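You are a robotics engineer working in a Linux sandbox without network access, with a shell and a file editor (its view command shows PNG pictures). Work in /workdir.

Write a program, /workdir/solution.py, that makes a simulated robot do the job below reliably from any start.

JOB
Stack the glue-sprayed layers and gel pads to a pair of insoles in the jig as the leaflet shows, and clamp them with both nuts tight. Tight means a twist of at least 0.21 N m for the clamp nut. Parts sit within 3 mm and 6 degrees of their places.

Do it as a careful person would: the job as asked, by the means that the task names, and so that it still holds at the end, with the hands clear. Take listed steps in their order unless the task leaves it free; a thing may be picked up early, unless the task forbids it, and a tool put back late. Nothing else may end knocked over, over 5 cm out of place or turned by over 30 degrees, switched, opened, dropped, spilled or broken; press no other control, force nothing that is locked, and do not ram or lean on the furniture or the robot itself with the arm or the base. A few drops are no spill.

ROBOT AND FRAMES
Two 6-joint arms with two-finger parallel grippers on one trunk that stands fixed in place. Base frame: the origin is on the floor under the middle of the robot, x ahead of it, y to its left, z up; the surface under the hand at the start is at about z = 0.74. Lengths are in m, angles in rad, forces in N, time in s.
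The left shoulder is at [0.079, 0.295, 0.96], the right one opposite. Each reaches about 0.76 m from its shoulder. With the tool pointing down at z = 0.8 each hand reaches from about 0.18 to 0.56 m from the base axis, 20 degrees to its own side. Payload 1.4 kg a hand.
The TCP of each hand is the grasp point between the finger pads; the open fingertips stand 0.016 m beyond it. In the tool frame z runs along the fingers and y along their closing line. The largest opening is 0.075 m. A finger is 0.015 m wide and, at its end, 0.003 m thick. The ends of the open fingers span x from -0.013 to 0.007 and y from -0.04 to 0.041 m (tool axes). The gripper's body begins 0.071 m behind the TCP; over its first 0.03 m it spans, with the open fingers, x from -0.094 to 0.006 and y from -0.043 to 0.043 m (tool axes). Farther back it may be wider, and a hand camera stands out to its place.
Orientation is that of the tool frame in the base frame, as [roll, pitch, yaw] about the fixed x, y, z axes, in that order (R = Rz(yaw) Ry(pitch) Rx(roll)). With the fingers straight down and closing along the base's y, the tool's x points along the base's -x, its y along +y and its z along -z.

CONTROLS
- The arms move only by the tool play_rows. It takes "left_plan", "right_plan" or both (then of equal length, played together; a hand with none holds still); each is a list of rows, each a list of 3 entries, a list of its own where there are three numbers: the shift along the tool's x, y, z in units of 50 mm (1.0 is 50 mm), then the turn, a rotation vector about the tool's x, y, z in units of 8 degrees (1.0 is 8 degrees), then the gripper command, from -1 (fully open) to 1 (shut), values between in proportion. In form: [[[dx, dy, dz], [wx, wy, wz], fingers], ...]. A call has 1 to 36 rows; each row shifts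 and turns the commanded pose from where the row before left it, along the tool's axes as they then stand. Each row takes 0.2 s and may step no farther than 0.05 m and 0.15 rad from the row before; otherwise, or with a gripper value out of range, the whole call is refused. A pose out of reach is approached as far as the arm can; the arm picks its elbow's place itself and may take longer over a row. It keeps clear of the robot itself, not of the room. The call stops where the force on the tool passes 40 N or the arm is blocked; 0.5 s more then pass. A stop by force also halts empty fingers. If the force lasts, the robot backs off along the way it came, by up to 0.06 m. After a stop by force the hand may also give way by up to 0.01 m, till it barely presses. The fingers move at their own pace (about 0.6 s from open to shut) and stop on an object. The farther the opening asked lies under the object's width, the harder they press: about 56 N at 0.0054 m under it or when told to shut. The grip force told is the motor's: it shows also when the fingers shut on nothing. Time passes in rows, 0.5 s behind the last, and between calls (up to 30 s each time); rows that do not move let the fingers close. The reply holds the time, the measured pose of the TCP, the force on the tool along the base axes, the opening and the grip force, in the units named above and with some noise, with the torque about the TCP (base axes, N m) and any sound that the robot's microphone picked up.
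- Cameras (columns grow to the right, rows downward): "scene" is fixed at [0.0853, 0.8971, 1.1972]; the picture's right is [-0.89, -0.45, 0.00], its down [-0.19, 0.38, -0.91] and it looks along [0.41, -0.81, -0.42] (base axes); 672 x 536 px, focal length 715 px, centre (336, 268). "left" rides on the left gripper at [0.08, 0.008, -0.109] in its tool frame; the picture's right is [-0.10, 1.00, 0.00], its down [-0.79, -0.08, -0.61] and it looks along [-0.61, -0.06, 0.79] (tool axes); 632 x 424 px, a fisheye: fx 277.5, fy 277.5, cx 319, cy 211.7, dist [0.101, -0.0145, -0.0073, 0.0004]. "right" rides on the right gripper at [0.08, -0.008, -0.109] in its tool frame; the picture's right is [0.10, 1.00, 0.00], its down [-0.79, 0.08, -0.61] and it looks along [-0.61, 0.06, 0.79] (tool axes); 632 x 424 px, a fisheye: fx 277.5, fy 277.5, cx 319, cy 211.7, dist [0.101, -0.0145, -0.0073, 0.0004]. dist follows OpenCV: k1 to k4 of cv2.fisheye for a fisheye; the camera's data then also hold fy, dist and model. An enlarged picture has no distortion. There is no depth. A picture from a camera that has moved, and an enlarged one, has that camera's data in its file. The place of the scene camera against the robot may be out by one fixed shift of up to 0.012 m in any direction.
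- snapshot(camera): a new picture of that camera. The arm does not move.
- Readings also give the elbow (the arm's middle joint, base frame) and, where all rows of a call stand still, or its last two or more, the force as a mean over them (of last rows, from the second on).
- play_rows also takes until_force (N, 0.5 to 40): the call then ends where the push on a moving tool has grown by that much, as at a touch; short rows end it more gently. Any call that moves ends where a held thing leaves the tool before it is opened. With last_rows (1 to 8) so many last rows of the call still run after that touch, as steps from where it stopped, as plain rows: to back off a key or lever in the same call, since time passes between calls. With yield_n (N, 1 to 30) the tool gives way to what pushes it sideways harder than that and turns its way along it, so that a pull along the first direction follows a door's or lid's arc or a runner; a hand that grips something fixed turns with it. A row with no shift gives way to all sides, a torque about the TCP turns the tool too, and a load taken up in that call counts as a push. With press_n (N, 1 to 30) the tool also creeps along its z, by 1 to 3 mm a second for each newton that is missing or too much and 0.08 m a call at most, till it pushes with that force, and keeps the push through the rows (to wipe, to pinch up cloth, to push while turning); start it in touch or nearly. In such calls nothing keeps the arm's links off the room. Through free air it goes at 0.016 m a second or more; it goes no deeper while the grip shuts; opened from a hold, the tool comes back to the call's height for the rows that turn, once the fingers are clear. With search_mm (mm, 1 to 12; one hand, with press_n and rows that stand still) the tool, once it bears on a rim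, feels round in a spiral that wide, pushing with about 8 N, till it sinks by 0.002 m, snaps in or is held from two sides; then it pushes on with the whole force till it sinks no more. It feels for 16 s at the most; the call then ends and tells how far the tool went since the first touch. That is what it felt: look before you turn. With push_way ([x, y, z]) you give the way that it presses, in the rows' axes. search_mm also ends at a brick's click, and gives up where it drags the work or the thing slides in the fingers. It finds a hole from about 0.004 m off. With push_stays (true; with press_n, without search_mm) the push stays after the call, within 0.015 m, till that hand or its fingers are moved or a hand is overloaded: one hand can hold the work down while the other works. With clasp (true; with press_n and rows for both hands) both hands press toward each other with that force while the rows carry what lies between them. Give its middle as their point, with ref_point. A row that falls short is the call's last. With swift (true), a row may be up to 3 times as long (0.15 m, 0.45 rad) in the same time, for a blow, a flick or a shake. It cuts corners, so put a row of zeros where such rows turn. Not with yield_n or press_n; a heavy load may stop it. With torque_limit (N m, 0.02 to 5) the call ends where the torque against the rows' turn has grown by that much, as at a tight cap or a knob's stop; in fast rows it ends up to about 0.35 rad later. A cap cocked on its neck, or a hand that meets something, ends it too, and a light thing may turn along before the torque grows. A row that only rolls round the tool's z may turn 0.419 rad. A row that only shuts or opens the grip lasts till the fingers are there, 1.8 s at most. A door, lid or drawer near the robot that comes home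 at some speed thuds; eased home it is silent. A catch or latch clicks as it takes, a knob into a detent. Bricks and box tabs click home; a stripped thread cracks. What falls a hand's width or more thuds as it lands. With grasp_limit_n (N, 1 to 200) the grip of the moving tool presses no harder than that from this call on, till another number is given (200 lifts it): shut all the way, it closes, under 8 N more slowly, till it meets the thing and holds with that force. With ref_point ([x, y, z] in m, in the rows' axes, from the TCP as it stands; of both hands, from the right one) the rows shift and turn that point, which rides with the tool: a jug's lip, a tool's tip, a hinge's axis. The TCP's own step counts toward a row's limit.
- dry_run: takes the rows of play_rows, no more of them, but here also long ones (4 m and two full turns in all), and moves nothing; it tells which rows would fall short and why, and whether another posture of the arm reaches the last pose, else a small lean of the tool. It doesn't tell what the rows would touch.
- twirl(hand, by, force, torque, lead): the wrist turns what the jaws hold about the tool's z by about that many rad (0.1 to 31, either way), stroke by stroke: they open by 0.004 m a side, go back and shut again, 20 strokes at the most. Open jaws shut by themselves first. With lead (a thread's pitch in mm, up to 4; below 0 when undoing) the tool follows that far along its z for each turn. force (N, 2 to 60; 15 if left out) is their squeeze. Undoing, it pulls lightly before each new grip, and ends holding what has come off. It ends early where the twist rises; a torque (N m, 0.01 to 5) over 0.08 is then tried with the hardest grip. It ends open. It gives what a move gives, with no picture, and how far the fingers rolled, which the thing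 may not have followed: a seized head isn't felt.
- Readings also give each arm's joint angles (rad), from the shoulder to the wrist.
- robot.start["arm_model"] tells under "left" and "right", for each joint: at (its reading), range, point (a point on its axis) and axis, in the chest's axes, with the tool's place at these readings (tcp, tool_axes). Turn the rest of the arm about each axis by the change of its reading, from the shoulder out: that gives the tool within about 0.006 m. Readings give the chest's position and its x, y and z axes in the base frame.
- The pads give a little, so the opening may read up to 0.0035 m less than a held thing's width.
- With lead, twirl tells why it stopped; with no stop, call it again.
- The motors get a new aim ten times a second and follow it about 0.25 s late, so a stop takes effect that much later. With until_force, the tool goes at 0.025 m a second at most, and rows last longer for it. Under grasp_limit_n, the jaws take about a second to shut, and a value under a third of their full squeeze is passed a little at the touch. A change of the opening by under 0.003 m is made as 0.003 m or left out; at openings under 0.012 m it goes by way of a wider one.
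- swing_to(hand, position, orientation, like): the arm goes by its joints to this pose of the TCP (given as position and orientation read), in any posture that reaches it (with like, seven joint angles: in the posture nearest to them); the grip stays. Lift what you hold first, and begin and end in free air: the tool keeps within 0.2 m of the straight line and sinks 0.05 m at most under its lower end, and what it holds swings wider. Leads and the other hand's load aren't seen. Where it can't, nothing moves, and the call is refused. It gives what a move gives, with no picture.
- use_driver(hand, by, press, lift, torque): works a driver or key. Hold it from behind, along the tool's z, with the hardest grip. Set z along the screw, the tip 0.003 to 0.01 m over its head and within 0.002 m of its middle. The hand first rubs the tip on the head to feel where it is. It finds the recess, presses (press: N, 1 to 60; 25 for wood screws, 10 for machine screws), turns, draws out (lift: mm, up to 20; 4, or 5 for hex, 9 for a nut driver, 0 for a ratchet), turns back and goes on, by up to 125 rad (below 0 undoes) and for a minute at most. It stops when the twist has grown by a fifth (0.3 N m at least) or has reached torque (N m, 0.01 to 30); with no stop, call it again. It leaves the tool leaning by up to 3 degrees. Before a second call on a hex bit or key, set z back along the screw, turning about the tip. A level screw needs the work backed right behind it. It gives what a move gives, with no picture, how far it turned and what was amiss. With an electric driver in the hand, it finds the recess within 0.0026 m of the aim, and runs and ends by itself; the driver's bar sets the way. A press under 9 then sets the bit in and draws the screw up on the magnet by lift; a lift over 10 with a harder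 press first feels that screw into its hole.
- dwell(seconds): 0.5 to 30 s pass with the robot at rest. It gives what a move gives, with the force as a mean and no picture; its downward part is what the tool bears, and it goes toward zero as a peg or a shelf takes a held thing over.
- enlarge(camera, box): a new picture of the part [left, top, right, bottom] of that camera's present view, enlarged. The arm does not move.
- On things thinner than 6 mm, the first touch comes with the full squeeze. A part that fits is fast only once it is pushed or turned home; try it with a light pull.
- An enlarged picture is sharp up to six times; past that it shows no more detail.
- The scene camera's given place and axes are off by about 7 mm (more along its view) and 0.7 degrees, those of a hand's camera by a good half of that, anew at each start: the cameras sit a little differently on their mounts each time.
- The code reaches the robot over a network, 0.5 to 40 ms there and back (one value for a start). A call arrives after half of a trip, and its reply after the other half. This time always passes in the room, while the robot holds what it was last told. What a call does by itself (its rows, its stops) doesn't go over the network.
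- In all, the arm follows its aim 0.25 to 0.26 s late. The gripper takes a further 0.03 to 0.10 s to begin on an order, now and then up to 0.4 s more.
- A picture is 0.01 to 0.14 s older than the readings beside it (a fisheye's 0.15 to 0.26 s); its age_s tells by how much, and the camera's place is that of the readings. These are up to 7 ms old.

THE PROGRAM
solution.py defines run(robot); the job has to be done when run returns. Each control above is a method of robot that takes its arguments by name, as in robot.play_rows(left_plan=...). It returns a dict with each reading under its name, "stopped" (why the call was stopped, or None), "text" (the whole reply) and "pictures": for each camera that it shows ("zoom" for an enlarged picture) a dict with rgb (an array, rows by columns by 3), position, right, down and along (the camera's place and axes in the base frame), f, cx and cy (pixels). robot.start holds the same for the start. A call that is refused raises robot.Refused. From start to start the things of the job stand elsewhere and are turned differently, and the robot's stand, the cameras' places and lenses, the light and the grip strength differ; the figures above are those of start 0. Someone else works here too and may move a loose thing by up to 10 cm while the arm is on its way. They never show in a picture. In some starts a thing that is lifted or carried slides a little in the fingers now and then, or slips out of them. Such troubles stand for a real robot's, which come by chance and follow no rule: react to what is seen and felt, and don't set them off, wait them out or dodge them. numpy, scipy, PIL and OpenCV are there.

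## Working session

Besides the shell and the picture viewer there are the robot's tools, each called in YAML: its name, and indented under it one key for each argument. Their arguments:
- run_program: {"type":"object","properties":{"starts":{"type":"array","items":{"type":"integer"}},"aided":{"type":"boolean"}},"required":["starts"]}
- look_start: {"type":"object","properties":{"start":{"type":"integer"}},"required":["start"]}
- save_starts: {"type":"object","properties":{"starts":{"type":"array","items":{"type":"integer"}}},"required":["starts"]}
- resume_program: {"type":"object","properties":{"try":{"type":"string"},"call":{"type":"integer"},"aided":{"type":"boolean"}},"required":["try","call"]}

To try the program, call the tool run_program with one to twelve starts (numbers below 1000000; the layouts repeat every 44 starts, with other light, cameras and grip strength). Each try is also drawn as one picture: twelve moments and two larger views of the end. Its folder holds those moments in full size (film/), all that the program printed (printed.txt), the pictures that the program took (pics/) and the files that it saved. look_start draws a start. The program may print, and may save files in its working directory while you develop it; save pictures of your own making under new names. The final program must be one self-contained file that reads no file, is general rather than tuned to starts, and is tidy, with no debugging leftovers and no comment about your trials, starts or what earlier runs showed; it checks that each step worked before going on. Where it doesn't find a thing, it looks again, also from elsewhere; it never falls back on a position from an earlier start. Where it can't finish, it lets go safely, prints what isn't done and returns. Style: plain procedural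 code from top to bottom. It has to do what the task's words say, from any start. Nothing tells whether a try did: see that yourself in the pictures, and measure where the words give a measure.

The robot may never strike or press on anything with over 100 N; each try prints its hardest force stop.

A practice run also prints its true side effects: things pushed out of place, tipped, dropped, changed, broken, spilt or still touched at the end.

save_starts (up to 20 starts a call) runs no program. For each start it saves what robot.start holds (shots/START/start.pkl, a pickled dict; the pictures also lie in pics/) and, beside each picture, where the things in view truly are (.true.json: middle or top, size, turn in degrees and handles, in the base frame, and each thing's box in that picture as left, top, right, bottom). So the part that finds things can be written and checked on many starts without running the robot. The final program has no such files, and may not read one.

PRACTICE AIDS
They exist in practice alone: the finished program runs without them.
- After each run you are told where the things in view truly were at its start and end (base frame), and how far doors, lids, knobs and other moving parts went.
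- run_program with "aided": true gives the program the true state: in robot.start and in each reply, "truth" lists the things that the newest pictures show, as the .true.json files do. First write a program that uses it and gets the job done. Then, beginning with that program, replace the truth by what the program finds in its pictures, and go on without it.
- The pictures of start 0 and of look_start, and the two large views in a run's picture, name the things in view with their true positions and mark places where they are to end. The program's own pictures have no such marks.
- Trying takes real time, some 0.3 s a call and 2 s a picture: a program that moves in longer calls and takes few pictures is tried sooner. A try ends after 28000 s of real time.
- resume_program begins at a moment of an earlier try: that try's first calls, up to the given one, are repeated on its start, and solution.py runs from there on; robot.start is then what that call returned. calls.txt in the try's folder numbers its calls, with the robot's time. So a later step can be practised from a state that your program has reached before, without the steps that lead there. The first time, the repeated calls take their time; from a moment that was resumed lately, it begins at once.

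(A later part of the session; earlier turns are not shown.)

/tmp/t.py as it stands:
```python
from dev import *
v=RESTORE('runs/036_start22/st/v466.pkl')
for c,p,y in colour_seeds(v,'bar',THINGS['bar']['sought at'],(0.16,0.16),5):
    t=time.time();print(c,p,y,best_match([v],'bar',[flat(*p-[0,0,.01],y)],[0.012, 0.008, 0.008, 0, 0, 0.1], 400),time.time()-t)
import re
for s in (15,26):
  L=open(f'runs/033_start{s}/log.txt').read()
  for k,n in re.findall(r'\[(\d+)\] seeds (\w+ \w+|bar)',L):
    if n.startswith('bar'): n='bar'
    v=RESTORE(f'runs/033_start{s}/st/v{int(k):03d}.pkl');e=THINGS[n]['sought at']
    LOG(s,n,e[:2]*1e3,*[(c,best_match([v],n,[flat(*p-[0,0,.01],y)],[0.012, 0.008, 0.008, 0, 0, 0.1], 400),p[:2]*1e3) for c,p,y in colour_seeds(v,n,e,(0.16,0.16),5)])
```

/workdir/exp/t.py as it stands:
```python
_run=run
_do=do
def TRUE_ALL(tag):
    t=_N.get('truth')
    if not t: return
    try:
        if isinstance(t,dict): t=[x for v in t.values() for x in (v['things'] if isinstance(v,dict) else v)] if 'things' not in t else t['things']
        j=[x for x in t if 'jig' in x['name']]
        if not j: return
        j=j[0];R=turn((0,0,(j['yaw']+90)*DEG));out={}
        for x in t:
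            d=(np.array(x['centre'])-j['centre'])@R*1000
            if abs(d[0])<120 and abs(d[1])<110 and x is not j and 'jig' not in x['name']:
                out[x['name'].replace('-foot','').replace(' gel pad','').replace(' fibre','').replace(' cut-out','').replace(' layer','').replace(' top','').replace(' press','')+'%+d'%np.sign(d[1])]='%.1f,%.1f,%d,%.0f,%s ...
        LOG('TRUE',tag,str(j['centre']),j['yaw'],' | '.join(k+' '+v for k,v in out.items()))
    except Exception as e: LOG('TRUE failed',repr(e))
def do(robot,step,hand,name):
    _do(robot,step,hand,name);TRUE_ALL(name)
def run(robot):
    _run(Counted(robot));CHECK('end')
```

```bash
cd /workdir && cat src/steps.py
```

```text
# ---------------------------------------------------------------- the lay-up

LEVEL = {"board": 14, "foam": 17, "cover": 22, "block": 25, "bar": 39, "nut": 47}


def seat(name):
    """Where a layer, block or pad belongs."""
    side, kind = name.split()
    if kind in CUT_OUTS:
        x, y = CUT_OUTS[kind]
        return THINGS[side + " foam"]["pose"] @ flat(x * MM, y * SIDE[side] * MM, 0)
    return THINGS["jig"]["pose"] @ flat(NEST[0] * MM, NEST[1] * SIDE[side] * MM, LEVEL[kind] * MM)


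def over_nest(name, ahead, height, pitch):
    """A layer's pose with its heel that far ahead of its seat and that high over the table (mm), toe raised."""
    return pitched(seat(name) @ frame((ahead * MM, 0, (height - LEVEL[kind_of(name)]) * MM)), -0.09, pitch * DEG)


def waist_grasp(hand, name, goal):
    """A grasp across the waist of a layer or block, from heel or toe, that can bring it to the goal."""
    side, kind = name.split()
    x, y, yaw = np.multiply(WAIST, (MM, SIDE[side] * MM, SIDE[side] * DEG))
    height = 4 if kind == "block" else THICK[kind] - 6.5 if THINGS[name]["on"] == side + " tray" else -1.5
    places = [flat(x, y, height * MM, yaw + back) for back in (0, np.pi)]
    return choose_grasp(hand, name, places, [frame((0.008, 0, 0)) @ pitched(goal, x, tip * DEG) for tip in (-4, 4)])


def turn_across(robot, hand, name):
    """Lays a sole across the arm's line, from where the wrist can turn it either way; a layer rests on the block."""
    side, kind = name.split()
    block = side + " block"
    if kind == "block":
        rest = THINGS[side + " tray"]["pose"] @ tray_place(kind, SIDE[side])
    else:
        locate(robot, hand, block)
        travel(robot, hand, in_reach(hand, tool_at(middle_of(block) + [0, 0, 0.1])))
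        confirm(robot, hand, block)
        rest = THINGS[block]["pose"] @ flat(0, 0, THICK["block"] * MM, np.pi)
    waist = rest @ frame((WAIST[0] * MM, 0, 0))
    angle = wrap(2 * (radial(hand, waist[:3, 3]) - yaw_of(rest) - WAIST[2] * SIDE[side] * DEG) + np.pi) / 2
    goal = waist @ flat(0, 0, 0, np.clip(angle, -0.35, 0.35)) @ frame((-WAIST[0] * MM, -WAIST[1] * SIDE[side] * MM, 0))
    pick(robot, hand, name, *waist_grasp(hand, name, goal))
    put_down(robot, hand, goal)


def lower_sole(robot, hand, name, height):
    """Lowers the held sole between the pins, heel first, and rocks it where it catches on one."""
    low = over_nest(name, -2, height, 0)
    heel, tool = low @ frame((-0.09, 0, 0)), holding_at(hand, low)
    move(robot, hand, (holding_at(hand, over_nest(name, 3, 30.5, 4)), SLOW),
         (holding_at(hand, over_nest(name, -3, 30.5, 4)), SLOW / 2), (tool, SLOW / 2))
    for size in (0, 1, 1.7):
        if size:
            bear(robot, hand, [(heel @ flat(0, 0, 0, share * 1.2 * DEG) @ inverse(heel) @ tool, 0.4 * share * low[:3, 1])
                               for share in size * np.sin(np.arange(1, 13) * np.pi / 6)])
        check_load(robot, hand)
        ends = apply(THINGS[name]["pose"], [(0.09, 0, 0), (-0.09, 0, 0)])[:, 2] - TABLE
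        LOG('DOWN', name, offset(name, seat(name)), ends * 1000)
        if ends.max() < (PIN_TOP - 3) * MM:
            return
    raise Mishap(f"the {name} has caught on a pin")


def lay_sole(robot, hand, name):
    """Lays a layer or a press block in the middle of its nest."""
    if not ARMS[hand]["holds"]:
        locate(robot, hand, name)
        try:
            grasp = waist_grasp(hand, name, seat(name))
        except Mishap:
            turn_across(robot, hand, name)
            grasp = waist_grasp(hand, name, seat(name))
        pick(robot, hand, name, *grasp)
    travel(robot, hand, holding_at(hand, over_nest(name, 3, 44, 4)))
    check_load(robot, hand)
    for k in range(5):
        off = offset(name, over_nest(name, 3, 39, 4))
        heel, ball = off[1] + off[5] * DEG * np.array([-90, 40])
        LOG('hover', k, off, heel, ball)
        if abs(heel) < 1.5 and abs(ball) < 0.8 and abs(off[0]) < 3:
            break
        nudge(robot, hand, holding_at(hand, over_nest(name, 3, 39, 4)))
    tips = apply(inverse(ARMS[hand]["grip"]), TIP + [(TIP_HALF, 0, 0), (-TIP_HALF, 0, 0)])
    lower_sole(robot, hand, name, LEVEL[kind_of(name)] + np.clip(0.7 - tips[:, 2].min() / MM, 1.5, 5))
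    for _ in range(3):
        off = offset(name, seat(name))[:2]
        LOG('centre', off)
        if np.hypot(*off) < 1.1:
            break
        nudge(robot, hand, frame(-seat(name)[:3, :2] @ off * 0.8 * MM) @ tool_pose(hand))
    let_go(robot, hand, "jig")
    THINGS[name]["pose"] = seat(name)
    rise(robot, hand)
    view = look(robot, hand, {name: lying(2 * MM, 0.02)})
    off = offset(name, seat(name))
    LOG('PLACED', name, off, view["seen"][name])
    if not shows(view, name, 0.6) or np.hypot(*off[:2]) > 3 or abs(off[5]) > 4:
        lose(name)
        raise Mishap(f"the {name} doesn't lie flat in its nest")


def facing(hand, pose, symmetry):
    """The pose of a thing that looks the same that many times round, turned to point away from the arm."""
    return pose @ flat(0, 0, 0, 2 * np.pi / symmetry * np.round(
        (radial(hand, pose[:3, 3]) / 2 - yaw_of(pose)) * symmetry / (2 * np.pi)))


def over_cut_out(hand, name, ahead, height, pitch):
    """A pad's pose with its near edge that far ahead of its place and above it (mm), far edge raised."""
    place = facing(hand, seat(name), 2) @ flat(0, 0, 0, THINGS[name]["turn"]) @ frame((ahead * MM, 0, height * MM))
    return pitched(place, -PAD_SIZE[kind_of(name)][0] / 2 * MM, pitch * DEG)


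def touching(hand, point):
    """The least tilted tool pose with the fingertips on the point."""
    for tilt in np.arange(0, 48, 2) * DEG:
        pose = tips_at(flat(*point, radial(hand, point) / 2), tilt)
        if reaches(hand, [frame((0.012, 0, 0)) @ pose]):
            return pose
    raise Mishap(f"the {hand} hand doesn't reach {np.round(point, 3)}")


def is_empty(view, name):
    """Whether the view shows the foot of the wall in a pad's cut-out."""
    foam = THINGS[name]["on"]
    rows = visible_edges(view, {foam: THINGS[foam]}, [foam])[foam]
    within = apply(inverse(seat(name)) @ THINGS[foam]["pose"], rows[:, :3])
    rows = rows[(rows[:, 2] == 0) & (depth_inside(THINGS[name]["shape"]["slabs"][0], 0.85 * within[:, :2]) > 0)]
    LOG('empty', len(rows), len(rows) and np.mean(np.abs(measure(view, THINGS[foam]["pose"], rows, 5)[2]) < 1.5))
    return len(rows) > 5 and np.mean(np.abs(measure(view, THINGS[foam]["pose"], rows, 5)[2]) < 1.5) > 0.8


def is_flush(robot, hand, name):
    """Whether a pad lies flush in its cut-out; if not, finds how it leans on the rim or lies on the foam, or loses it."""
    pad, (length, width) = THINGS[name], PAD_SIZE[kind_of(name)]
    spin = 1 if length > width else 1e-6
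    pad.pop("sought at", None)
    pad.update(on=name.split()[0] + " foam", pose=seat(name))
    view = look(robot, hand, {pad["on"]: lying(1 * MM, 0.01)}, zoom=middle_of(name))
    home, pad["pose"] = seat(name), raised(seat(name), 5 * MM)
    guesses = [search([view], THINGS, [name], pad["pose"], [0.018, 0.018, 0, 0, 0, 0.4 * spin])[0] @ pad["pose"]]
    for angle in np.arange(12) * np.pi / 6:
        way = np.array([np.cos(angle), np.sin(angle), 0])
        span = width + (length - width) * abs(way[0])
        for out, lean in [(0.5, 0)] + [(out, 5 / (span - out)) for out in (1, 3, 6)]:
            guesses.append(home @ frame((out * way + [0, 0, lean * span / 2]) * MM, turn(np.cross(way, (0, 0, lean)))))
    share = best_fit(view, name, guesses, np.array([1.5 * MM, 1.5 * MM, 0.5 * MM, 0.05, 0.05, 0.04 * spin]), (10, 6, 4, 3))
    rim = inverse(raised(home, 5 * MM))
    outline, eye = apply(rim @ pad["pose"], visible_edges(view, THINGS, [name])[name][:, :3]), apply(rim, view["pose"][:3, 3])
    x, y, _ = (outline + (eye - outline) * outline[:, 2:] / (outline[:, 2:] - eye[2])).T / MM
    astray = np.abs(np.hypot(np.maximum(np.abs(x) - (length - width) / 2, 0), y) - width / 2) > 2
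    LOG('PAD', name, share, astray.mean(), offset(name, home))
    if share < 0.68 or (astray.mean() < 0.05 and is_empty(view, name)):
        lose(name)
    elif astray.mean() < 0.05:
        pad["pose"] = home
        return True
    return False


def push_in(robot, hand, name):
    """Pushes the raised edge of a leaning pad off the rim of its cut-out, and presses the pad home."""
    goal, (length, width) = apply(seat(name), (0, 0, 5 * MM)), PAD_SIZE[kind_of(name)]
    way = unit((goal - middle_of(name) + 0.02 * THINGS[name]["pose"][:3, 2]) * [1, 1, 0])
    end = goal - seat(name)[:3, 0] * (way @ seat(name)[:3, 0]) ** 3 * (length - width) / 2 * MM
    rim = touching(hand, end - way * width / 2 * MM)

    def tips(inward, height):
        return frame((inward * way + [0, 0, height]) * MM) @ rim

    ARMS[hand]["opening"] = 0
    move(robot, hand, (tips(-14, 14), EASY), (tips(-14, 2.5), SLOW))
    settle(robot, hand, tips(-14, 1.5), (2, 2, 1.2))
    bear(robot, hand, [(tips(inward, 1.2), 0.2 * way) for inward in (-11, -8, -5, -2)])
    LOG('pushed', miss(hand, tips(0, 0)), way)
    move(robot, hand, (tips(-9, 3), SLOW), (tips(-4, 12), SLOW), (tips(5, 10), SLOW))
    bear(robot, hand, [(tips(5, height), [0, 0, -force]) for height, force in ((6, 0), (3, 0), (0, 1), (0, 2.5), (0, 2.5))])
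    LOG('pressed', miss(hand, tips(5, 0)))
    move(robot, hand, (tips(5, 25), EASY))
    set_fingers(robot, hand, 0.04)


def dip_pad(robot, hand, name):
    """Dips the held pad's near edge into its cut-out and draws it against the wall; returns whether it has caught."""
    pitch = 20
    place = over_cut_out(hand, name, 0, 0, 0)

    def go(steps):
        bear(robot, hand, [(holding_at(hand, over_cut_out(hand, name, ahead, height, pitch)), place[:3, :3] @ [-back, 0, -down])
                           for ahead, height, back, down in steps])
        edge = [-PAD_SIZE[kind_of(name)][0] / 2 * MM, 0, 0]
        LOG('pad', (apply(inverse(place) @ THINGS[name]["pose"], edge) - edge) / MM)
        return (apply(inverse(place) @ THINGS[name]["pose"], edge) - edge) / MM

    move(robot, hand, (holding_at(hand, over_cut_out(hand, name, 4.5, 11, pitch)), EASY))
    check_load(robot, hand, {name.split()[0] + " foam": lying(1 * MM, 0.01)})
    settle(robot, hand, holding_at(hand, over_cut_out(hand, name, 4.5, 8, pitch)), (1.5, 1.2, 4))
    ahead, aside, height = go([(4.5, 5, 0, 0), (4.5, 3, 0, 0), (4.5, 1.5, 0, 0.2)])
    if height > 3:
        ahead, aside, height = go([(4.5, 1, 0, 0.6)] * 2)
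    if ahead < 1.5 or abs(aside) > 2.5:
        return False
    for pull in (0.5, 0.9):
        ahead, aside, height = go([(2, min(height, 1.5) - 0.3, pull / 2, 0.2), (0, min(height, 1.5) - 0.5, pull, 0.2)])
        if ahead < 2.2:
            break
    return ahead > -1.5


def seat_pad(robot, hand, name):
    """Pushes a pad that leans in its cut-out home; returns whether it lies flush."""
    for pushes in range(4):
        if is_flush(robot, hand, name):
            return True
        if pushes == 3 or lean_of(name) < 4 * DEG:
            return False
        push_in(robot, hand, name)


def pad_grasp(hand, name, angle):
    """A grasp that can bring the pad into its cut-out, coming at that angle to the sole's length."""
    THINGS[name]["turn"] = angle
    goals = [over_cut_out(hand, name, ahead, 0, pitch) for ahead, pitch in ((10, 14), (10, 20), (-5, 22))]
    return choose_grasp(hand, name, [flat(2.5 * MM, 0, 1.2 * MM)], goals)


def lay_pad(robot, hand, name):
    """Sets a pad into its cut-out, near edge first, and sees to it that it lies flush."""
    pad = THINGS[name]
    if not ARMS[hand]["holds"]:
        if np.linalg.norm(pad.get("sought at", middle_of(name)) - seat(name)[:3, 3]) < 0.04:
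            ARMS[hand]["opening"] = 0.04
            travel(robot, hand, touching(hand, apply(seat(name), (0, 0, 0.03))))
            if seat_pad(robot, hand, name):
                return
        locate(robot, hand, name)
        pad["pose"] = facing(hand, pad["pose"], 2)
        try:
            grasp = pad_grasp(hand, name, 0)
        except Mishap:
            grasp = pad_grasp(hand, name, 0 if kind_of(name) == "arch" else -80 * DEG * SIDE[hand])
        pick(robot, hand, name, *grasp)
    travel(robot, hand, holding_at(hand, over_cut_out(hand, name, 4.5, 25, 20)))
    for _ in range(3):
        if dip_pad(robot, hand, name):
            break
    let_go(robot, hand)
    move(robot, hand, (raised(tool_pose(hand), 0.025), EASY))
    if not seat_pad(robot, hand, name):
        raise Mishap(f"the {name} doesn't lie flush in its cut-out")


# ---------------------------------------------------------------- the clamp

# The twist (N m) at which a nut counts as tight; the wrist's friction makes up 0.1 to 0.15 of the reading.
FULL_TWIST = 0.52
NUT_ROOM = 0.054
THREAD_PITCH = 1.25


def stud_top(hand):
    """The top of the stud that the hand serves."""
    return apply(THINGS["jig"]["pose"], np.array([0, STUD_Y * SIDE[hand] * THINGS["jig"]["left stud"], STUD_TOP]) * MM)


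def share_out_studs():
    """Gives each hand a stud, so that the longer of the two reaches is as short as can be."""
    longest = {}
    for THINGS["jig"]["left stud"] in (1, -1):
        longest[THINGS["jig"]["left stud"]] = max(np.linalg.norm(stud_top(hand) - ARM_BASE[hand]) for hand in HANDS)
    THINGS["jig"]["left stud"] = min(longest, key=longest.get)


def studs_abreast():
    return abs(THINGS["jig"]["pose"][0, 0]) > 0.7


def watching(hand):
    """A tool pose from which the hand's camera sees one end of the bar, as it comes over the studs, from the side."""
    if studs_abreast():
        return tool_at(stud_top(hand) + [-0.03, 0.07 * SIDE[hand], 0.04], SIDE[hand] * 45 * DEG)
    return tool_at(THINGS["jig"]["pose"][:3, 3] + [-0.08, 0.16 * SIDE[hand], 0.1], -SIDE[hand] * 10 * DEG)


def watch_bar(robot, hand, view):
    """Measures the held bar with the other hand's camera too: its own looks along it and can't tell its ends."""
    arm, bar = ARMS[hand], THINGS["bar"]
    views = [look(robot, OTHER[hand]), view]
    shift_thing("bar", search(views[:1], THINGS, ["bar"], bar["pose"], [0.012, 0.002, 0.002, 0, 0.02, 0])[0])
    views[1]["free"][views[1]["size"][1] // 2:] = 0
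    seen = fit(views, THINGS, ["bar"], {"bar": loose(2 * MM, 0.02)}, STEADY / 100)[0]
    LOG('WATCH', seen, difference(inverse(tool_pose(hand)) @ bar["pose"], arm["grip"]) / loose(MM, DEG))
    SHOW(views[0])
    arm["grip"] = inverse(tool_pose(hand)) @ bar["pose"]
    square_up(hand)


def wiggle_down(robot, hand, goal):
    """Wiggles the held bar or nut, where it catches on a stud's top or shoulder, down to the goal."""
    name = ARMS[hand]["holds"]
    pattern = [(1, 0, 0), (-1, 0, 0), (0, 1, 0), (0, -1, 0), (0.5, 0, 1), (-0.5, 0, -1), (0, 0, 0)]
    ways = np.vstack([np.linspace(a, b, 4)[1:] for a, b in zip([(0, 0, 0)] + pattern, pattern)])
    for size in (1, 1.5, 2, 1.5):
        height = offset(name, goal)[2]
        if height < 2 or (size == 2 and height > 20):
            break
        bear(robot, hand, [(holding_at(hand, goal @ flat(x * MM, y * MM, max(height - 0.35 * k, 0) * MM, yaw * 0.01)),
< truncated lines 311-409 >
...its height (mm) over the table."""
    nut = THINGS[name]
    nut.update(on="jig", pose=flat(*stud_top(hand)[:2], nut["pose"][2, 3]))
    free = {name: np.array([0.15 * MM, 0.15 * MM, 2 * MM, 1e-6, 1e-6, 0.2]), "bar": loose(0.5 * MM, 0.01)}
    view = look(robot, hand, free, zoom=middle_of(name) if nut["pose"][2, 3] < TABLE + (LEVEL["nut"] + 3) * MM else None)
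    refit(view, name, nut["pose"], [0.001, 0.001, 0.01, 0, 0, 0.27], free[name])
    LOG('NUT', view["seen"][name], (nut["pose"][:3, 3] - [*stud_top(hand)[:2], TABLE]) * 1000, THINGS["jig"]["pose"][:2, 3] * 1000, yaw_of(THINGS["jig"]["pose"]) / DEG, lean_of("bar") / DEG, (THINGS["bar"]["pose"][2, 3] - TABLE) * 1000)
    if not shows(view, name, 0.5):
        lose(name)
        raise Mishap(f"the {name} isn't on its stud")
    return (nut["pose"][2, 3] - TABLE) / MM


def grip_nut(robot, hand, name, heading, tilt, squeeze):
    settle(robot, hand, round_nut(name, heading, tilt), (3, 3.5, 2.5))
    set_fingers(robot, hand, 0, grasp_limit_n=squeeze)
    if not feels(hand, name):
        raise Mishap(f"the fingers missed the {name} on its stud")


def stroke(robot, hand, name, heading, tilt, careful):
    """Turns the gripped nut on to the heading and lets go; returns whether it ran freely."""
    options = {"pace": 0.13, "torque_limit": 0.3} if careful else {"pace": 0.26}
    try:
        reply = circle(robot, hand, name, heading, tilt, press=1, **options)
        LOG('stroke', ARMS[hand]["width"] * 1000, np.array(reply[hand + "_force"]), reply[hand + "_moment"][2], miss(hand, round_nut(name, heading, tilt)))
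        free = True
    except Mishap:
        free = False
    set_fingers(robot, hand, NUT_ROOM)
    if careful or not free:
        swing(robot, hand, at_rest(hand, link_angles(hand)))
    return free


def is_tight(robot, hand, name, heading, tilt):
    """Turns a nut on in small steps with the hardest grip; returns whether it bears the full twist."""
    grip_nut(robot, hand, name, heading, tilt, 200)
    twists = []
    for k in range(24):
        here, there = [reached_by(hand, round_nut(name, heading - 0.03 * step, tilt)) for step in (k, k + 1)]
        twist = play(robot, {hand: [ARMS[hand]["command"] + there - here] * 2})[hand + "_moment"][2]
        twists.append(twist)
        if twist > FULL_TWIST or (k > 6 and twist < 0.18):
            break
    LOG('TWISTS', twists)
    set_fingers(robot, hand, NUT_ROOM)
    return twist > FULL_TWIST


def run_down(robot, hand, name):
    """Turns a nut down its stud, stroke by stroke, to its goal (mm over the table) or until it is tight."""
    nut, (tilt, low, high) = THINGS[name], stroke_range(hand)
    free = not nut["tight"]
    if np.linalg.norm(miss(hand, round_nut(name, high, tilt))) > 12:
        ARMS[hand]["opening"] = NUT_ROOM
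        travel(robot, hand, raised(round_nut(name, (low + 2 * high) / 3, tilt), 0.02))
        nut_height(robot, hand, name)
        move(robot, hand, (round_nut(name, (low + 2 * high) / 3, tilt), SLOW))
    for _ in range(int(14 * np.pi * 2 / (high - low))):
        heading = high if free else (low + 2 * high) / 3
        circle(robot, hand, name, heading, tilt, 0.38)
        height = nut_height(robot, hand, name)
        nut["tight"] = not free and is_tight(robot, hand, name, heading, tilt)
        if nut["tight"] and height > LEVEL["nut"] + 4.5:
            raise Unfinished(f"the {name} jams on its stud")
        if nut["tight"] or height < nut["goal"]:
            return
        end = heading - 2 * np.pi * (height - nut["goal"]) / THREAD_PITCH - 0.5
        grip_nut(robot, hand, name, heading, tilt, 30)
        free = stroke(robot, hand, name, max(end, low), tilt, careful=height < LEVEL["nut"] + 2.5)
    raise Unfinished(f"the {name} doesn't come tight")


def start_nut(robot, hand, name):
    """Sets a nut on its stud and runs it down until it is just clear of the bar."""
    nut, (tilt, low, high) = THINGS[name], stroke_range(hand)
    locate(robot, hand, name)
    off = offset(name, frame(stud_top(hand)))
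    if ARMS[hand]["holds"] or np.hypot(*off[:2]) > 4 or off[2] > -4:
        if ARMS[hand]["holds"] or lean_of(name) > 7 * DEG:
            stand_nut(robot, hand, name, apply(THINGS[hand + " tray"]["pose"], (-0.19, -0.04 * SIDE[hand], TRAY_TOP * MM)))
        nut["pose"] = flat(*nut["pose"][:3, 3], radial(hand, middle_of(name)))
        pick(robot, hand, name, inverse(nut["pose"]) @ round_nut(name, yaw_of(nut["pose"]), tilt, 6.5))
        slip_on(robot, hand, flat(*stud_top(hand), 0.35 * low + 0.65 * high), np.eye(4), NUT_BORE, 16, 8)
        nut.update(on="jig", pose=flat(*nut["pose"][:3, 3]))
        ARMS[hand]["holds"] = None
        stroke(robot, hand, name, low, tilt, careful=True)
    nut.update(goal=LEVEL["nut"] + 2, tight=False)
    run_down(robot, hand, name)


def tighten_nut(robot, hand, name):
    if THINGS[name]["on"] != "jig":
        start_nut(robot, hand, name)
    else:
        run_down(robot, hand, name)


def stand_nut(robot, hand, name, spot):
    """Stands a nut upright at the spot."""
    nut = THINGS[name]
    if ARMS[hand]["holds"] != name:
        lean = lean_of(name)
        if lean < 7 * DEG:
            heading = radial(hand, middle_of(name)) / 2
        else:
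            heading = np.arctan2(-nut["pose"][1, 2], -nut["pose"][0, 2])
        nut["pose"] = pitched(flat(*middle_of(name), heading), 0, lean) @ frame((0, 0, -HEAD_MIDDLE))
        tilts = [tilt for tilt in np.arange(-20, 46, 5) * DEG if reaches(hand, [round_nut(name, heading, tilt, 6.5)])]
        if not tilts:
            raise Mishap(f"the {hand} hand can't reach the {name}")
        tilt = min(tilts, key=lambda tilt: abs(tilt - lean))
        LOG('nut grasp', heading / DEG, tilt / DEG, lean / DEG)
        pick(robot, hand, name, inverse(nut["pose"]) @ round_nut(name, heading, tilt, 6.5))
    for lean in np.arange(0, 100, 5) * DEG:
        height = max(BOSS_WIDTH / 2 * np.sin(lean), NUT_WIDTH / 2 * np.sin(lean) - BOSS_HEIGHT * np.cos(lean))
        pose = pitched(flat(*spot + [0, 0, height * MM]), 0, lean)
        if reaches(hand, [holding_at(hand, pose)]) and holding_at(hand, pose)[0, 2] > -np.sin(27 * DEG):
            break
    LOG('nut lean left', lean / DEG)
    put_down(robot, hand, pose)
    THINGS[name]["pose"] = flat(*nut["pose"][:2, 3], spot[2])
    move(robot, hand, (raised(tool_pose(hand), 0.03), EASY))
    view = look(robot, hand, {name: lying(2 * MM, 0.05)})
    LOG('STOOD', name, view["seen"][name], (nut["pose"][:3, 3] - spot) * 1000)
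    if not shows(view, name, 0.6):
        lose(name)
        raise Mishap(f"the {name} doesn't stand upright")


# ---------------------------------------------------------------- bringing the jig into reach

def set_aside(robot, hand, name):
    """Moves the bar or a nut from the jig's way to the table beside a tray."""
    locate(robot, hand, name)
    tray = THINGS[hand + " tray"]["pose"]
    if name == "bar":
        spot = tray @ frame((-0.11, 0.26 * SIDE[hand], 0))
        if ARMS[hand]["holds"] != name:
            take_bar(robot, hand, [spot])
        put_down(robot, hand, spot)
    elif ARMS[hand]["holds"] or abs(middle_of(name)[1] - THINGS["jig"]["pose"][1, 3]) < 0.15:
        stand_nut(robot, hand, name, apply(tray, (-0.2, 0.2 * SIDE[hand], 0)))


def haul(robot, way):
    """Moves both hands, and the jig with them, along the way; each pushes as hard as it takes to keep up."""
    starts = {hand: tool_pose(hand) for hand in HANDS}
    forces = {hand: 4 * unit(way) for hand in HANDS}
    shares = np.linspace(0, 1, int(np.linalg.norm(way) / 0.003) + 2)[1:]
    try:
        for part in np.array_split(shares, len(shares) // 5 + 1) + [shares[-1:]]:
            reply = play(robot, {hand: bearing(hand, [(frame(share * way) @ starts[hand], forces[hand]) for share in part])
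                         for hand in HANDS})
            for hand in HANDS:
                short = apply(starts[hand], TIP) + part[-1] * way - apply(tool_pose(hand), TIP)
                LOG('haul', hand, short * 1000, forces[hand], np.array(reply[hand + "_force"]))
                forces[hand] = np.clip(forces[hand] + 100 * short, [-14, -2, -2], [14, 2, 2])
    finally:
        gone = sum(apply(tool_pose(hand), TIP) - apply(starts[hand], TIP) for hand in HANDS)
        shift_thing("jig", frame(gone * [0.5, 0.5, 0]))
    play(robot, {hand: rows_between(hand, ARMS[hand]["command"], at_rest(hand, link_angles(hand))) for hand in HANDS})


def refind_jig(robot):
    """Measures where the jig has got to, and checks that this is its goal."""
    for hand in HANDS:
        rise(robot, hand)
    stand_by(robot, "right")
    travel(robot, "left", in_reach("left", tool_at(THINGS["jig"]["pose"][:3, 3] + [-0.02, 0.12, 0.14], -30 * DEG, 15 * DEG)))
    view, names = take_view(robot, "left"), carried_by("jig")
    fit([view], THINGS, [name for name in THINGS if name not in names], {}, ROUGH, (7, 4, 3))
    for spread in ([0.03, 0.02, 0, 0, 0, 0.12], [0.005, 0.005, 0, 0, 0, 0.03]):
        shift_thing("jig", search([view], THINGS, names, THINGS["jig"]["pose"], spread)[0])
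    seen = fit([view], THINGS, list(THINGS), {"jig": lying(0.005, 0.05)}, ROUGH)[0]
    LOG('JIG AT', THINGS["jig"]["pose"][:2, 3] * 1000, yaw_of(THINGS["jig"]["pose"]) / DEG, seen["jig"])
    SHOW(view)
    if matched({name: seen[name] for name in names}) < 0.5:
        raise Unfinished("the jig isn't found")
    if np.linalg.norm(THINGS["jig"]["goal"] - THINGS["jig"]["pose"][:3, 3]) > 0.025:
        raise Mishap("the jig hasn't come along")


def pull_jig(robot, first, name):
    """Pulls the jig to its goal with both hands, by the outermost stud or pin on each side."""
    jig, rods = THINGS[name], THINGS[name]["shape"]["rods"]
    way = jig["goal"] - jig["pose"][:3, 3]
    for hand in (first, OTHER[first]):
        tops = apply(jig["pose"], rods[:, [0, 1, 4]])
        spot = tops[np.argmax(tops @ [-0.2, SIDE[hand], 0])] - [0, 0, 0.014]
        hold = inverse(jig["pose"]) @ flat(*spot, radial(hand, spot))
        grasp = choose_grasp(hand, "jig", [hold], [frame(way) @ jig["pose"]])[0]
        ARMS[hand]["opening"] = 0.03
        travel(robot, hand, raised(jig["pose"] @ grasp, 0.025))
        look(robot, hand)
        move(robot, hand, (jig["pose"] @ grasp, SLOW))
        settle(robot, hand, jig["pose"] @ grasp, (2, 2, 2))
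        set_fingers(robot, hand, 0, grasp_limit_n=35)
        LOG('GRIP rod', ARMS[hand]["width"] * 1000)
        if ARMS[hand]["width"] < 2 * MM:
            raise Mishap("the fingers missed the jig")
    haul(robot, way)
    for hand in HANDS:
        set_fingers(robot, hand, 0.03)
    refind_jig(robot)


def pull_needed():
    """How far the jig has to come nearer for the hands to get at their studs and nests from above."""
    waists = {hand: apply(seat(hand + " board"), (WAIST[0] * MM, 0, 0)) - [0.015, 0, 0] for hand in HANDS}
    ahead, across, _ = np.transpose([spot - ARM_BASE[hand] for hand in HANDS for spot in (stud_top(hand), waists[hand])])
    excess = np.max(ahead - np.sqrt(np.maximum(0.485 ** 2 - across ** 2, 0)))
    return min(excess, 0.13 if studs_abreast() else 0.16, THINGS["jig"]["pose"][0, 3] - 0.345)


# ---------------------------------------------------------------- the job

def recover(robot):
    """After a mishap, finds out whether the hands still have their loads."""
    note_reply(robot.dwell(seconds=1))
    for hand, arm in ARMS.items():
        name = arm["holds"]
        if name and not feels(hand, name):
            arm["holds"] = None
            lose(name)
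        if not arm["holds"] and arm["opening"] == 0:
            set_fingers(robot, hand, min(arm["width"] + 0.015, 0.075))


def do(robot, step, hand, name):
    """Does one step with one thing; after a mishap it tries again, now and then with a fresh grip."""
    for attempt in range(10):
        try:
            if attempt:
                recover(robot)
            stand_by(robot, OTHER[hand])
            if ARMS[hand]["holds"] and attempt % 3 == 0:
                put_back(robot, hand)
            step(robot, hand, name)
            CHECK(name)
            return
        except (Mishap, robot.Refused) as mishap:
            print(f"Trying again: {mishap}")
            LOG('MISHAP', mishap)
    raise Unfinished(f"the {name} isn't in place")


def make_room(robot):
    jig = THINGS["jig"]["pose"][:3, 3]
    for name, form, y in (("bar", bar_shape(), 0), ("left nut", nut_shape(), 0.17), ("right nut", nut_shape(), -0.14)):
        THINGS[name] = {"shape": form, "pose": frame(jig + [-0.19, y, 0])}
        lose(name)
    share_out_studs()
    if pull_needed() > 0.015:
        for hand, name in (("left", "left nut"), ("right", "right nut"), ("right", "bar")):
            do(robot, set_aside, hand, name)
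        THINGS["jig"]["goal"] = jig - [pull_needed(), 0, 0]
        do(robot, pull_jig, "left", "jig")
        CHECK('pulled')


def lay_up(robot):
    for kind in ("board", "foam", "arch", "heel", "toe", "ball", "cover", "block"):
        for hand in HANDS:
            if THINGS[f"{hand} {kind}"]["on"] not in ("jig", hand + " foam"):
                do(robot, lay_pad if kind in PAD_SIZE else lay_sole, hand, f"{hand} {kind}")


def clamp(robot):
    """Puts on the bar and the nuts. They are tightened by turns, as a tilted bar would squeeze the layers out."""
    if THINGS["bar"]["on"] != "jig":
        do(robot, lay_bar, "right", "bar")
    nuts = {hand: THINGS[hand + " nut"] for hand in HANDS}
    for hand in HANDS:
        if nuts[hand]["on"] != "jig":
            do(robot, start_nut, hand, hand + " nut")
    found_tight = 0
    for count, hand in enumerate(HANDS * 12):
        nuts[hand]["goal"] = 0 if nuts[OTHER[hand]]["tight"] else LEVEL["nut"] + 1.2 - 0.35 * count
        do(robot, tighten_nut, hand, hand + " nut")
        found_tight = found_tight + 1 if nuts[hand]["tight"] else 0
        if found_tight == 3:
            return
    raise Unfinished("the nuts don't come tight")


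def withdraw(robot):
    """Puts back what a hand still holds, and takes both hands clear of the work."""
    for hand, arm in ARMS.items():
        for _ in range(2):
            try:
                recover(robot)
                if arm["holds"]:
                    put_back(robot, hand)
                rise(robot, hand)
                if hand + " tray" in THINGS:
                    stand_by(robot, hand)
                break
            except (Mishap, Unfinished, robot.Refused) as mishap:
                print(f"The {hand} hand isn't clear yet: {mishap}")


def run(robot):
    try:
        survey(robot)
        CHECK('survey')
        make_room(robot)
        lay_up(robot)
        clamp(robot)
        print("The insoles are laid up and both nuts are tight.")
    except (Unfinished, Mishap, robot.Refused) as problem:
        print(f"Not done: {problem}")
        LOG('UNFINISHED', problem)
    withdraw(robot)
```

```bash
cd /workdir && python build.py exp/t.py && rm -rf /tmp/src048 && cp -r src /tmp/src048 && cat devlog.py && sed -n 305,412p src/steps.py
```

```text
import pickle,os,sys
np.set_printoptions(precision=2,suppress=True,linewidth=190)
_T0=time.time()
def _fmt(a):
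    if isinstance(a,list): return "("+" ".join(_fmt(x) for x in a)+")"
    if isinstance(a,np.ndarray) and a.ndim==1: return '['+' '.join('%.1f'%x if abs(x)<100 else '%.0f'%x for x in a)+']'
    if isinstance(a,dict): return ' '.join(f"{k.replace('left ','L').replace('right ','R')}:{_fmt(v)}" for k,v in a.items() if not (isinstance(v,tuple) and len(v)==2 and np.isscalar(v[0]) and v[0]==0))
    if isinstance(a,tuple): return '/'.join(_fmt(x) for x in a)
    if isinstance(a,(float,np.floating)): return '%.2f'%a
    return str(a)
def LOG(*a): print(*[_fmt(x) for x in a],flush=True)
_N={'calls':0,'clock':0}
def overlay(v,names=None,scale=1):
    m=cv2.resize((255*(v['rgb']/255)**0.75).astype('u1'),None,fx=scale,fy=scale,interpolation=cv2.INTER_CUBIC)
    fr=cv2.resize(v['free'],None,fx=scale,fy=scale,interpolation=cv2.INTER_NEAREST);m[fr==0,2]=np.clip(m[fr==0,2].astype(int)+30,0,255)
    for n,rows in visible_edges(v,THINGS,names or list(THINGS)).items():
        for p in project(v,apply(THINGS[n]['pose'],rows[:,:3])):
            x,y=np.round((p+0.5)*scale-0.5).astype(int);k=1+(scale>1 or v['dist'] is None)
            m[y:y+k,x:x+k]=(0,255,0)
    return m
def _state():
    return ARMS,{n:{k:x for k,x in t.items() if k!='shape'} for n,t in THINGS.items()}
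def SHOW(v):
    os.makedirs('st',exist_ok=True)
    pickle.dump((_state(),{k:x for k,x in v.items() if k not in('smooth','distances')}),open('st/v%03d.pkl'%_N['calls'],'wb'))
def CHECK(tag=''):
    os.makedirs('st',exist_ok=True)
    pickle.dump((_state(),None),open('st/c%03d.pkl'%_N['calls'],'wb'));LOG('=== checkpoint',tag,'clock',_N['clock'],'real %.0f cpu %.0f'%(time.time()-_T0,time.process_time()))
def _shape(n):
    if n=='jig': return jig_shape()
    if n=='bar': return bar_shape()
    if 'nut' in n: return nut_shape()
    s,k=n.split();return tray_shape(SIDE[s]) if k=='tray' else part_shape(k,SIDE[s])
def RESTORE(f):
    (a,t),v=pickle.load(open(f,'rb'));ARMS.clear();ARMS.update(a);THINGS.clear()
    for n in t: THINGS[n]={**t[n],'shape':_shape(n)}
    for x in THINGS.values():
        if np.ndim(x.get('taken from'))==1: x['taken from']=frame(x['taken from'])
    _N['calls']=int(os.path.basename(f)[1:-4])
    if v: fr=v['free'];prepare(v);v['free']=fr
    return v
def LOG(*a): print('[%d]'%_N['calls'],*[_fmt(x) for x in a],flush=True,file=open('log.txt','a') if '/runs/' in os.getcwd() else sys.stdout)
class Counted:
    def __init__(s,r): s._r=r;s.start=r.start;s.Refused=r.Refused;s.spent={}
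    def __getattr__(s,n):
        def f(**k):
            t=time.time();r=getattr(s._r,n)(**k);_N['calls']+=1;_N['clock']=r.get('clock',_N['clock'])
            a=s.spent.setdefault(n,[0,0]);a[0]+=1;a[1]+=time.time()-t
            odd=[l for l in r['text'].split('\n') if not l.startswith(('clock','left_','right_','chest','left joints','right joints')) and 'so far' not in l]
            if odd and n not in('snapshot','enlarge'): LOG('SAID',odd)
            if r.get('truth'): _N['truth']=r['truth']
            return r
        return f

def TRUTH(n):
    t=_N.get('truth')
    if not t: return
    if isinstance(t,dict): t=[x for v in t.values() for x in (v['things'] if isinstance(v,dict) else v)] if 'things' not in t else t['things']
    c=[x for x in t if kind_of(n) in x['name']]
    if c:
        x=min(c,key=lambda x:np.linalg.norm(np.array(x['centre'])-middle_of(n)));LOG('   truth',n,str(x['centre']),x.get('tilt'))
def RESUME(robot,f):
    robot=Counted(robot);RESTORE('/workdir/runs/'+f);return robot
    ways = np.vstack([np.linspace(a, b, 4)[1:] for a, b in zip([(0, 0, 0)] + pattern, pattern)])
    for size in (1, 1.5, 2, 1.5):
        height = offset(name, goal)[2]
        if height < 2 or (size == 2 and height > 20):
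            break
        bear(robot, hand, [(holding_at(hand, goal @ flat(x * MM, y * MM, max(height - 0.35 * k, 0) * MM, yaw * 0.01)),
                            goal[:3, :3] @ [0.5 * x, 0.5 * y, -0.7]) for k, (x, y, yaw) in enumerate(size * ways)])
        LOG('wiggle', offset(name, goal))
    off = offset(name, goal)
    if np.hypot(*off[:2]) > 3.5 or off[2] > 3.5:
        raise Mishap(f"the {name} hasn't gone down over the stud")


def slip_on(robot, hand, top, turned, bore, lean, depth):
    """Puts the held thing's bore over a stud: leaning, it catches the stud's rim, and is righted while it bears on it."""
    name = ARMS[hand]["holds"]

    def pose(ahead, height, pitch):
        return holding_at(hand, pitched(top @ frame((ahead * MM, 0, height * MM)), -bore / 2 * MM, pitch * DEG) @ turned)

    travel(robot, hand, pose(-3.5, 12, lean))
    for height in (12, 3):
        if height < 12:
            move(robot, hand, (pose(-3.5, height, lean), SLOW))
        view = check_load(robot, hand)
        if name == "bar":
            watch_bar(robot, hand, view)
    settle(robot, hand, pose(-3.5, 2, lean), (1.3, 1.2, 2.5))
    for steps in ([(-3.5, 0, lean, 0, 0), (-3.5, -1.5, lean, 0, 0.5), (-3.5, -1.6, lean, 0, 0.8)],
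                  [(0, -1.5, lean, 1.4, 1.4)] * 2,
                  [(0, -2, pitch, 0.8, 1.4) for pitch in np.linspace(lean, 0, 7)[1:]],
                  [(0, height, 0, 0, 1) for height in np.linspace(-3, -min(depth, 14), 5)]):
        bear(robot, hand, [(pose(*stop), top[:3, :3] @ [ahead, 0, -down]) for *stop, ahead, down in steps])
        LOG('slip', offset(name, top))
    wiggle_down(robot, hand, raised(top @ turned, -depth * MM))


def take_bar(robot, hand, goals):
    """Takes the bar by its middle; returns the one of the goals (either way round) that the grasp leads to."""
    bar = THINGS["bar"]
    locate(robot, hand, "bar")
    if bar["pose"][:3, 0] @ (bar["pose"][:3, 3] - ARM_BASE[hand]) < 0:
        bar["pose"] = bar["pose"] @ flat(0, 0, 0, np.pi)
    pick(robot, hand, "bar", *choose_grasp(hand, "bar", [flat(0, 0, 1.5 * MM)], goals))


def lay_bar(robot, hand, name):
    """Puts the bar over both studs and down on the blocks."""
    top = facing(hand, raised(THINGS["jig"]["pose"], STUD_TOP * MM), 2)
    turned = flat(0, 0, 0, np.sign(radial(hand, top[:3, 3]) - yaw_of(top)) * np.pi / 2)
    goal = raised(top @ turned, (LEVEL["bar"] - STUD_TOP) * MM)
    if ARMS[hand]["holds"] != name:
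        take_bar(robot, hand, [frame((0.008, 0, 0)) @ goal])
    if np.any(np.abs(offset(name, goal)) > (6, 4, 13, 10, 8, 2)):
        travel(robot, OTHER[hand], in_reach(OTHER[hand], watching(OTHER[hand])))
        slip_on(robot, hand, top, turned, BAR_HOLE, 18, STUD_TOP - LEVEL["bar"])
    else:
        wiggle_down(robot, hand, goal)
    let_go(robot, hand, "jig")
    THINGS[name]["pose"] = raised(goal, offset(name, goal)[2] * MM)
    rise(robot, hand)
    view = look(robot, hand, {name: np.array([0.5 * MM, 0.5 * MM, 3 * MM, 0.04, 0.01, 0.01])})
    ends = (apply(THINGS[name]["pose"], [(0.09, 0, 0), (-0.09, 0, 0)])[:, 2] - goal[2, 3]) / MM
    LOG('PLACED', name, offset(name, goal), ends, view["seen"][name])
    if not shows(view, name, 0.6):
        lose(name)
    if not shows(view, name, 0.6) or ends.mean() > 3 or ends.max() > 4.5:
        raise Mishap("the bar doesn't lie on the blocks")


def round_nut(name, heading, tilt, depth=4.5):
    """The tool pose that has a nut's head between the fingers, their tips that far (mm) past its middle."""
    return tool_at(middle_of(name), heading, tilt) @ frame((0, 0, depth * MM) - TIP)


def stroke_range(hand):
    """A tilt, and the headings between which the hand can turn a nut on its stud at that tilt."""
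    top = stud_top(hand)
    ranges = []
    for tilt in np.arange(0, 46, 4) * DEG:
        ends = []
        for way in (-1, 1):
            headings = radial(hand, top) + way * np.arange(0, 100, 5) * DEG
            free = [reaches(hand, [tool_at(top + [0.004, 0, 0.003], heading, tilt)]) for heading in headings]
            ends.append(headings[max(np.argmin(free + [False]) - 1, 0)])
        if ends[1] - ends[0] > 15 * DEG:
            ranges.append((ends[1] - ends[0] - 2 * tilt, tilt, *ends))
    if not ranges:
        raise Unfinished(f"the {hand} hand can't turn a nut on its stud")
    return max(ranges)[1:]


def circle(robot, hand, name, heading, tilt, pace, press=0, **options):
    """Takes the tool round the axis of a nut on its stud to the heading, by pace (rad) a row."""
    start = radial(hand, middle_of(name))
    start += wrap(heading_of(tool_pose(hand)) - start)
    shares = np.cumsum([0.3, 0.7] + [1] * int(max(abs(heading - start) / pace - 1, 0)) + [0.7, 0.3])
    headings = start + (heading - start) * shares / shares[-1]
    path = [link_angles(hand)] + [reached_by(hand, round_nut(name, each, tilt)) for each in headings]
    commands = lead(hand, path, [give(hand, q, [0, 0, -press]) for q in path], swift=pace > 0.14)
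    return play(robot, {hand: commands}, swift=pace > 0.14, **options)


def nut_height(robot, hand, name):
    """Looks at a nut on its stud; returns its height (mm) over the table."""
    nut = THINGS[name]
    nut.update(on="jig", pose=flat(*stud_top(hand)[:2], nut["pose"][2, 3]))
    free = {name: np.array([0.15 * MM, 0.15 * MM, 2 * MM, 1e-6, 1e-6, 0.2]), "bar": loose(0.5 * MM, 0.01)}
```

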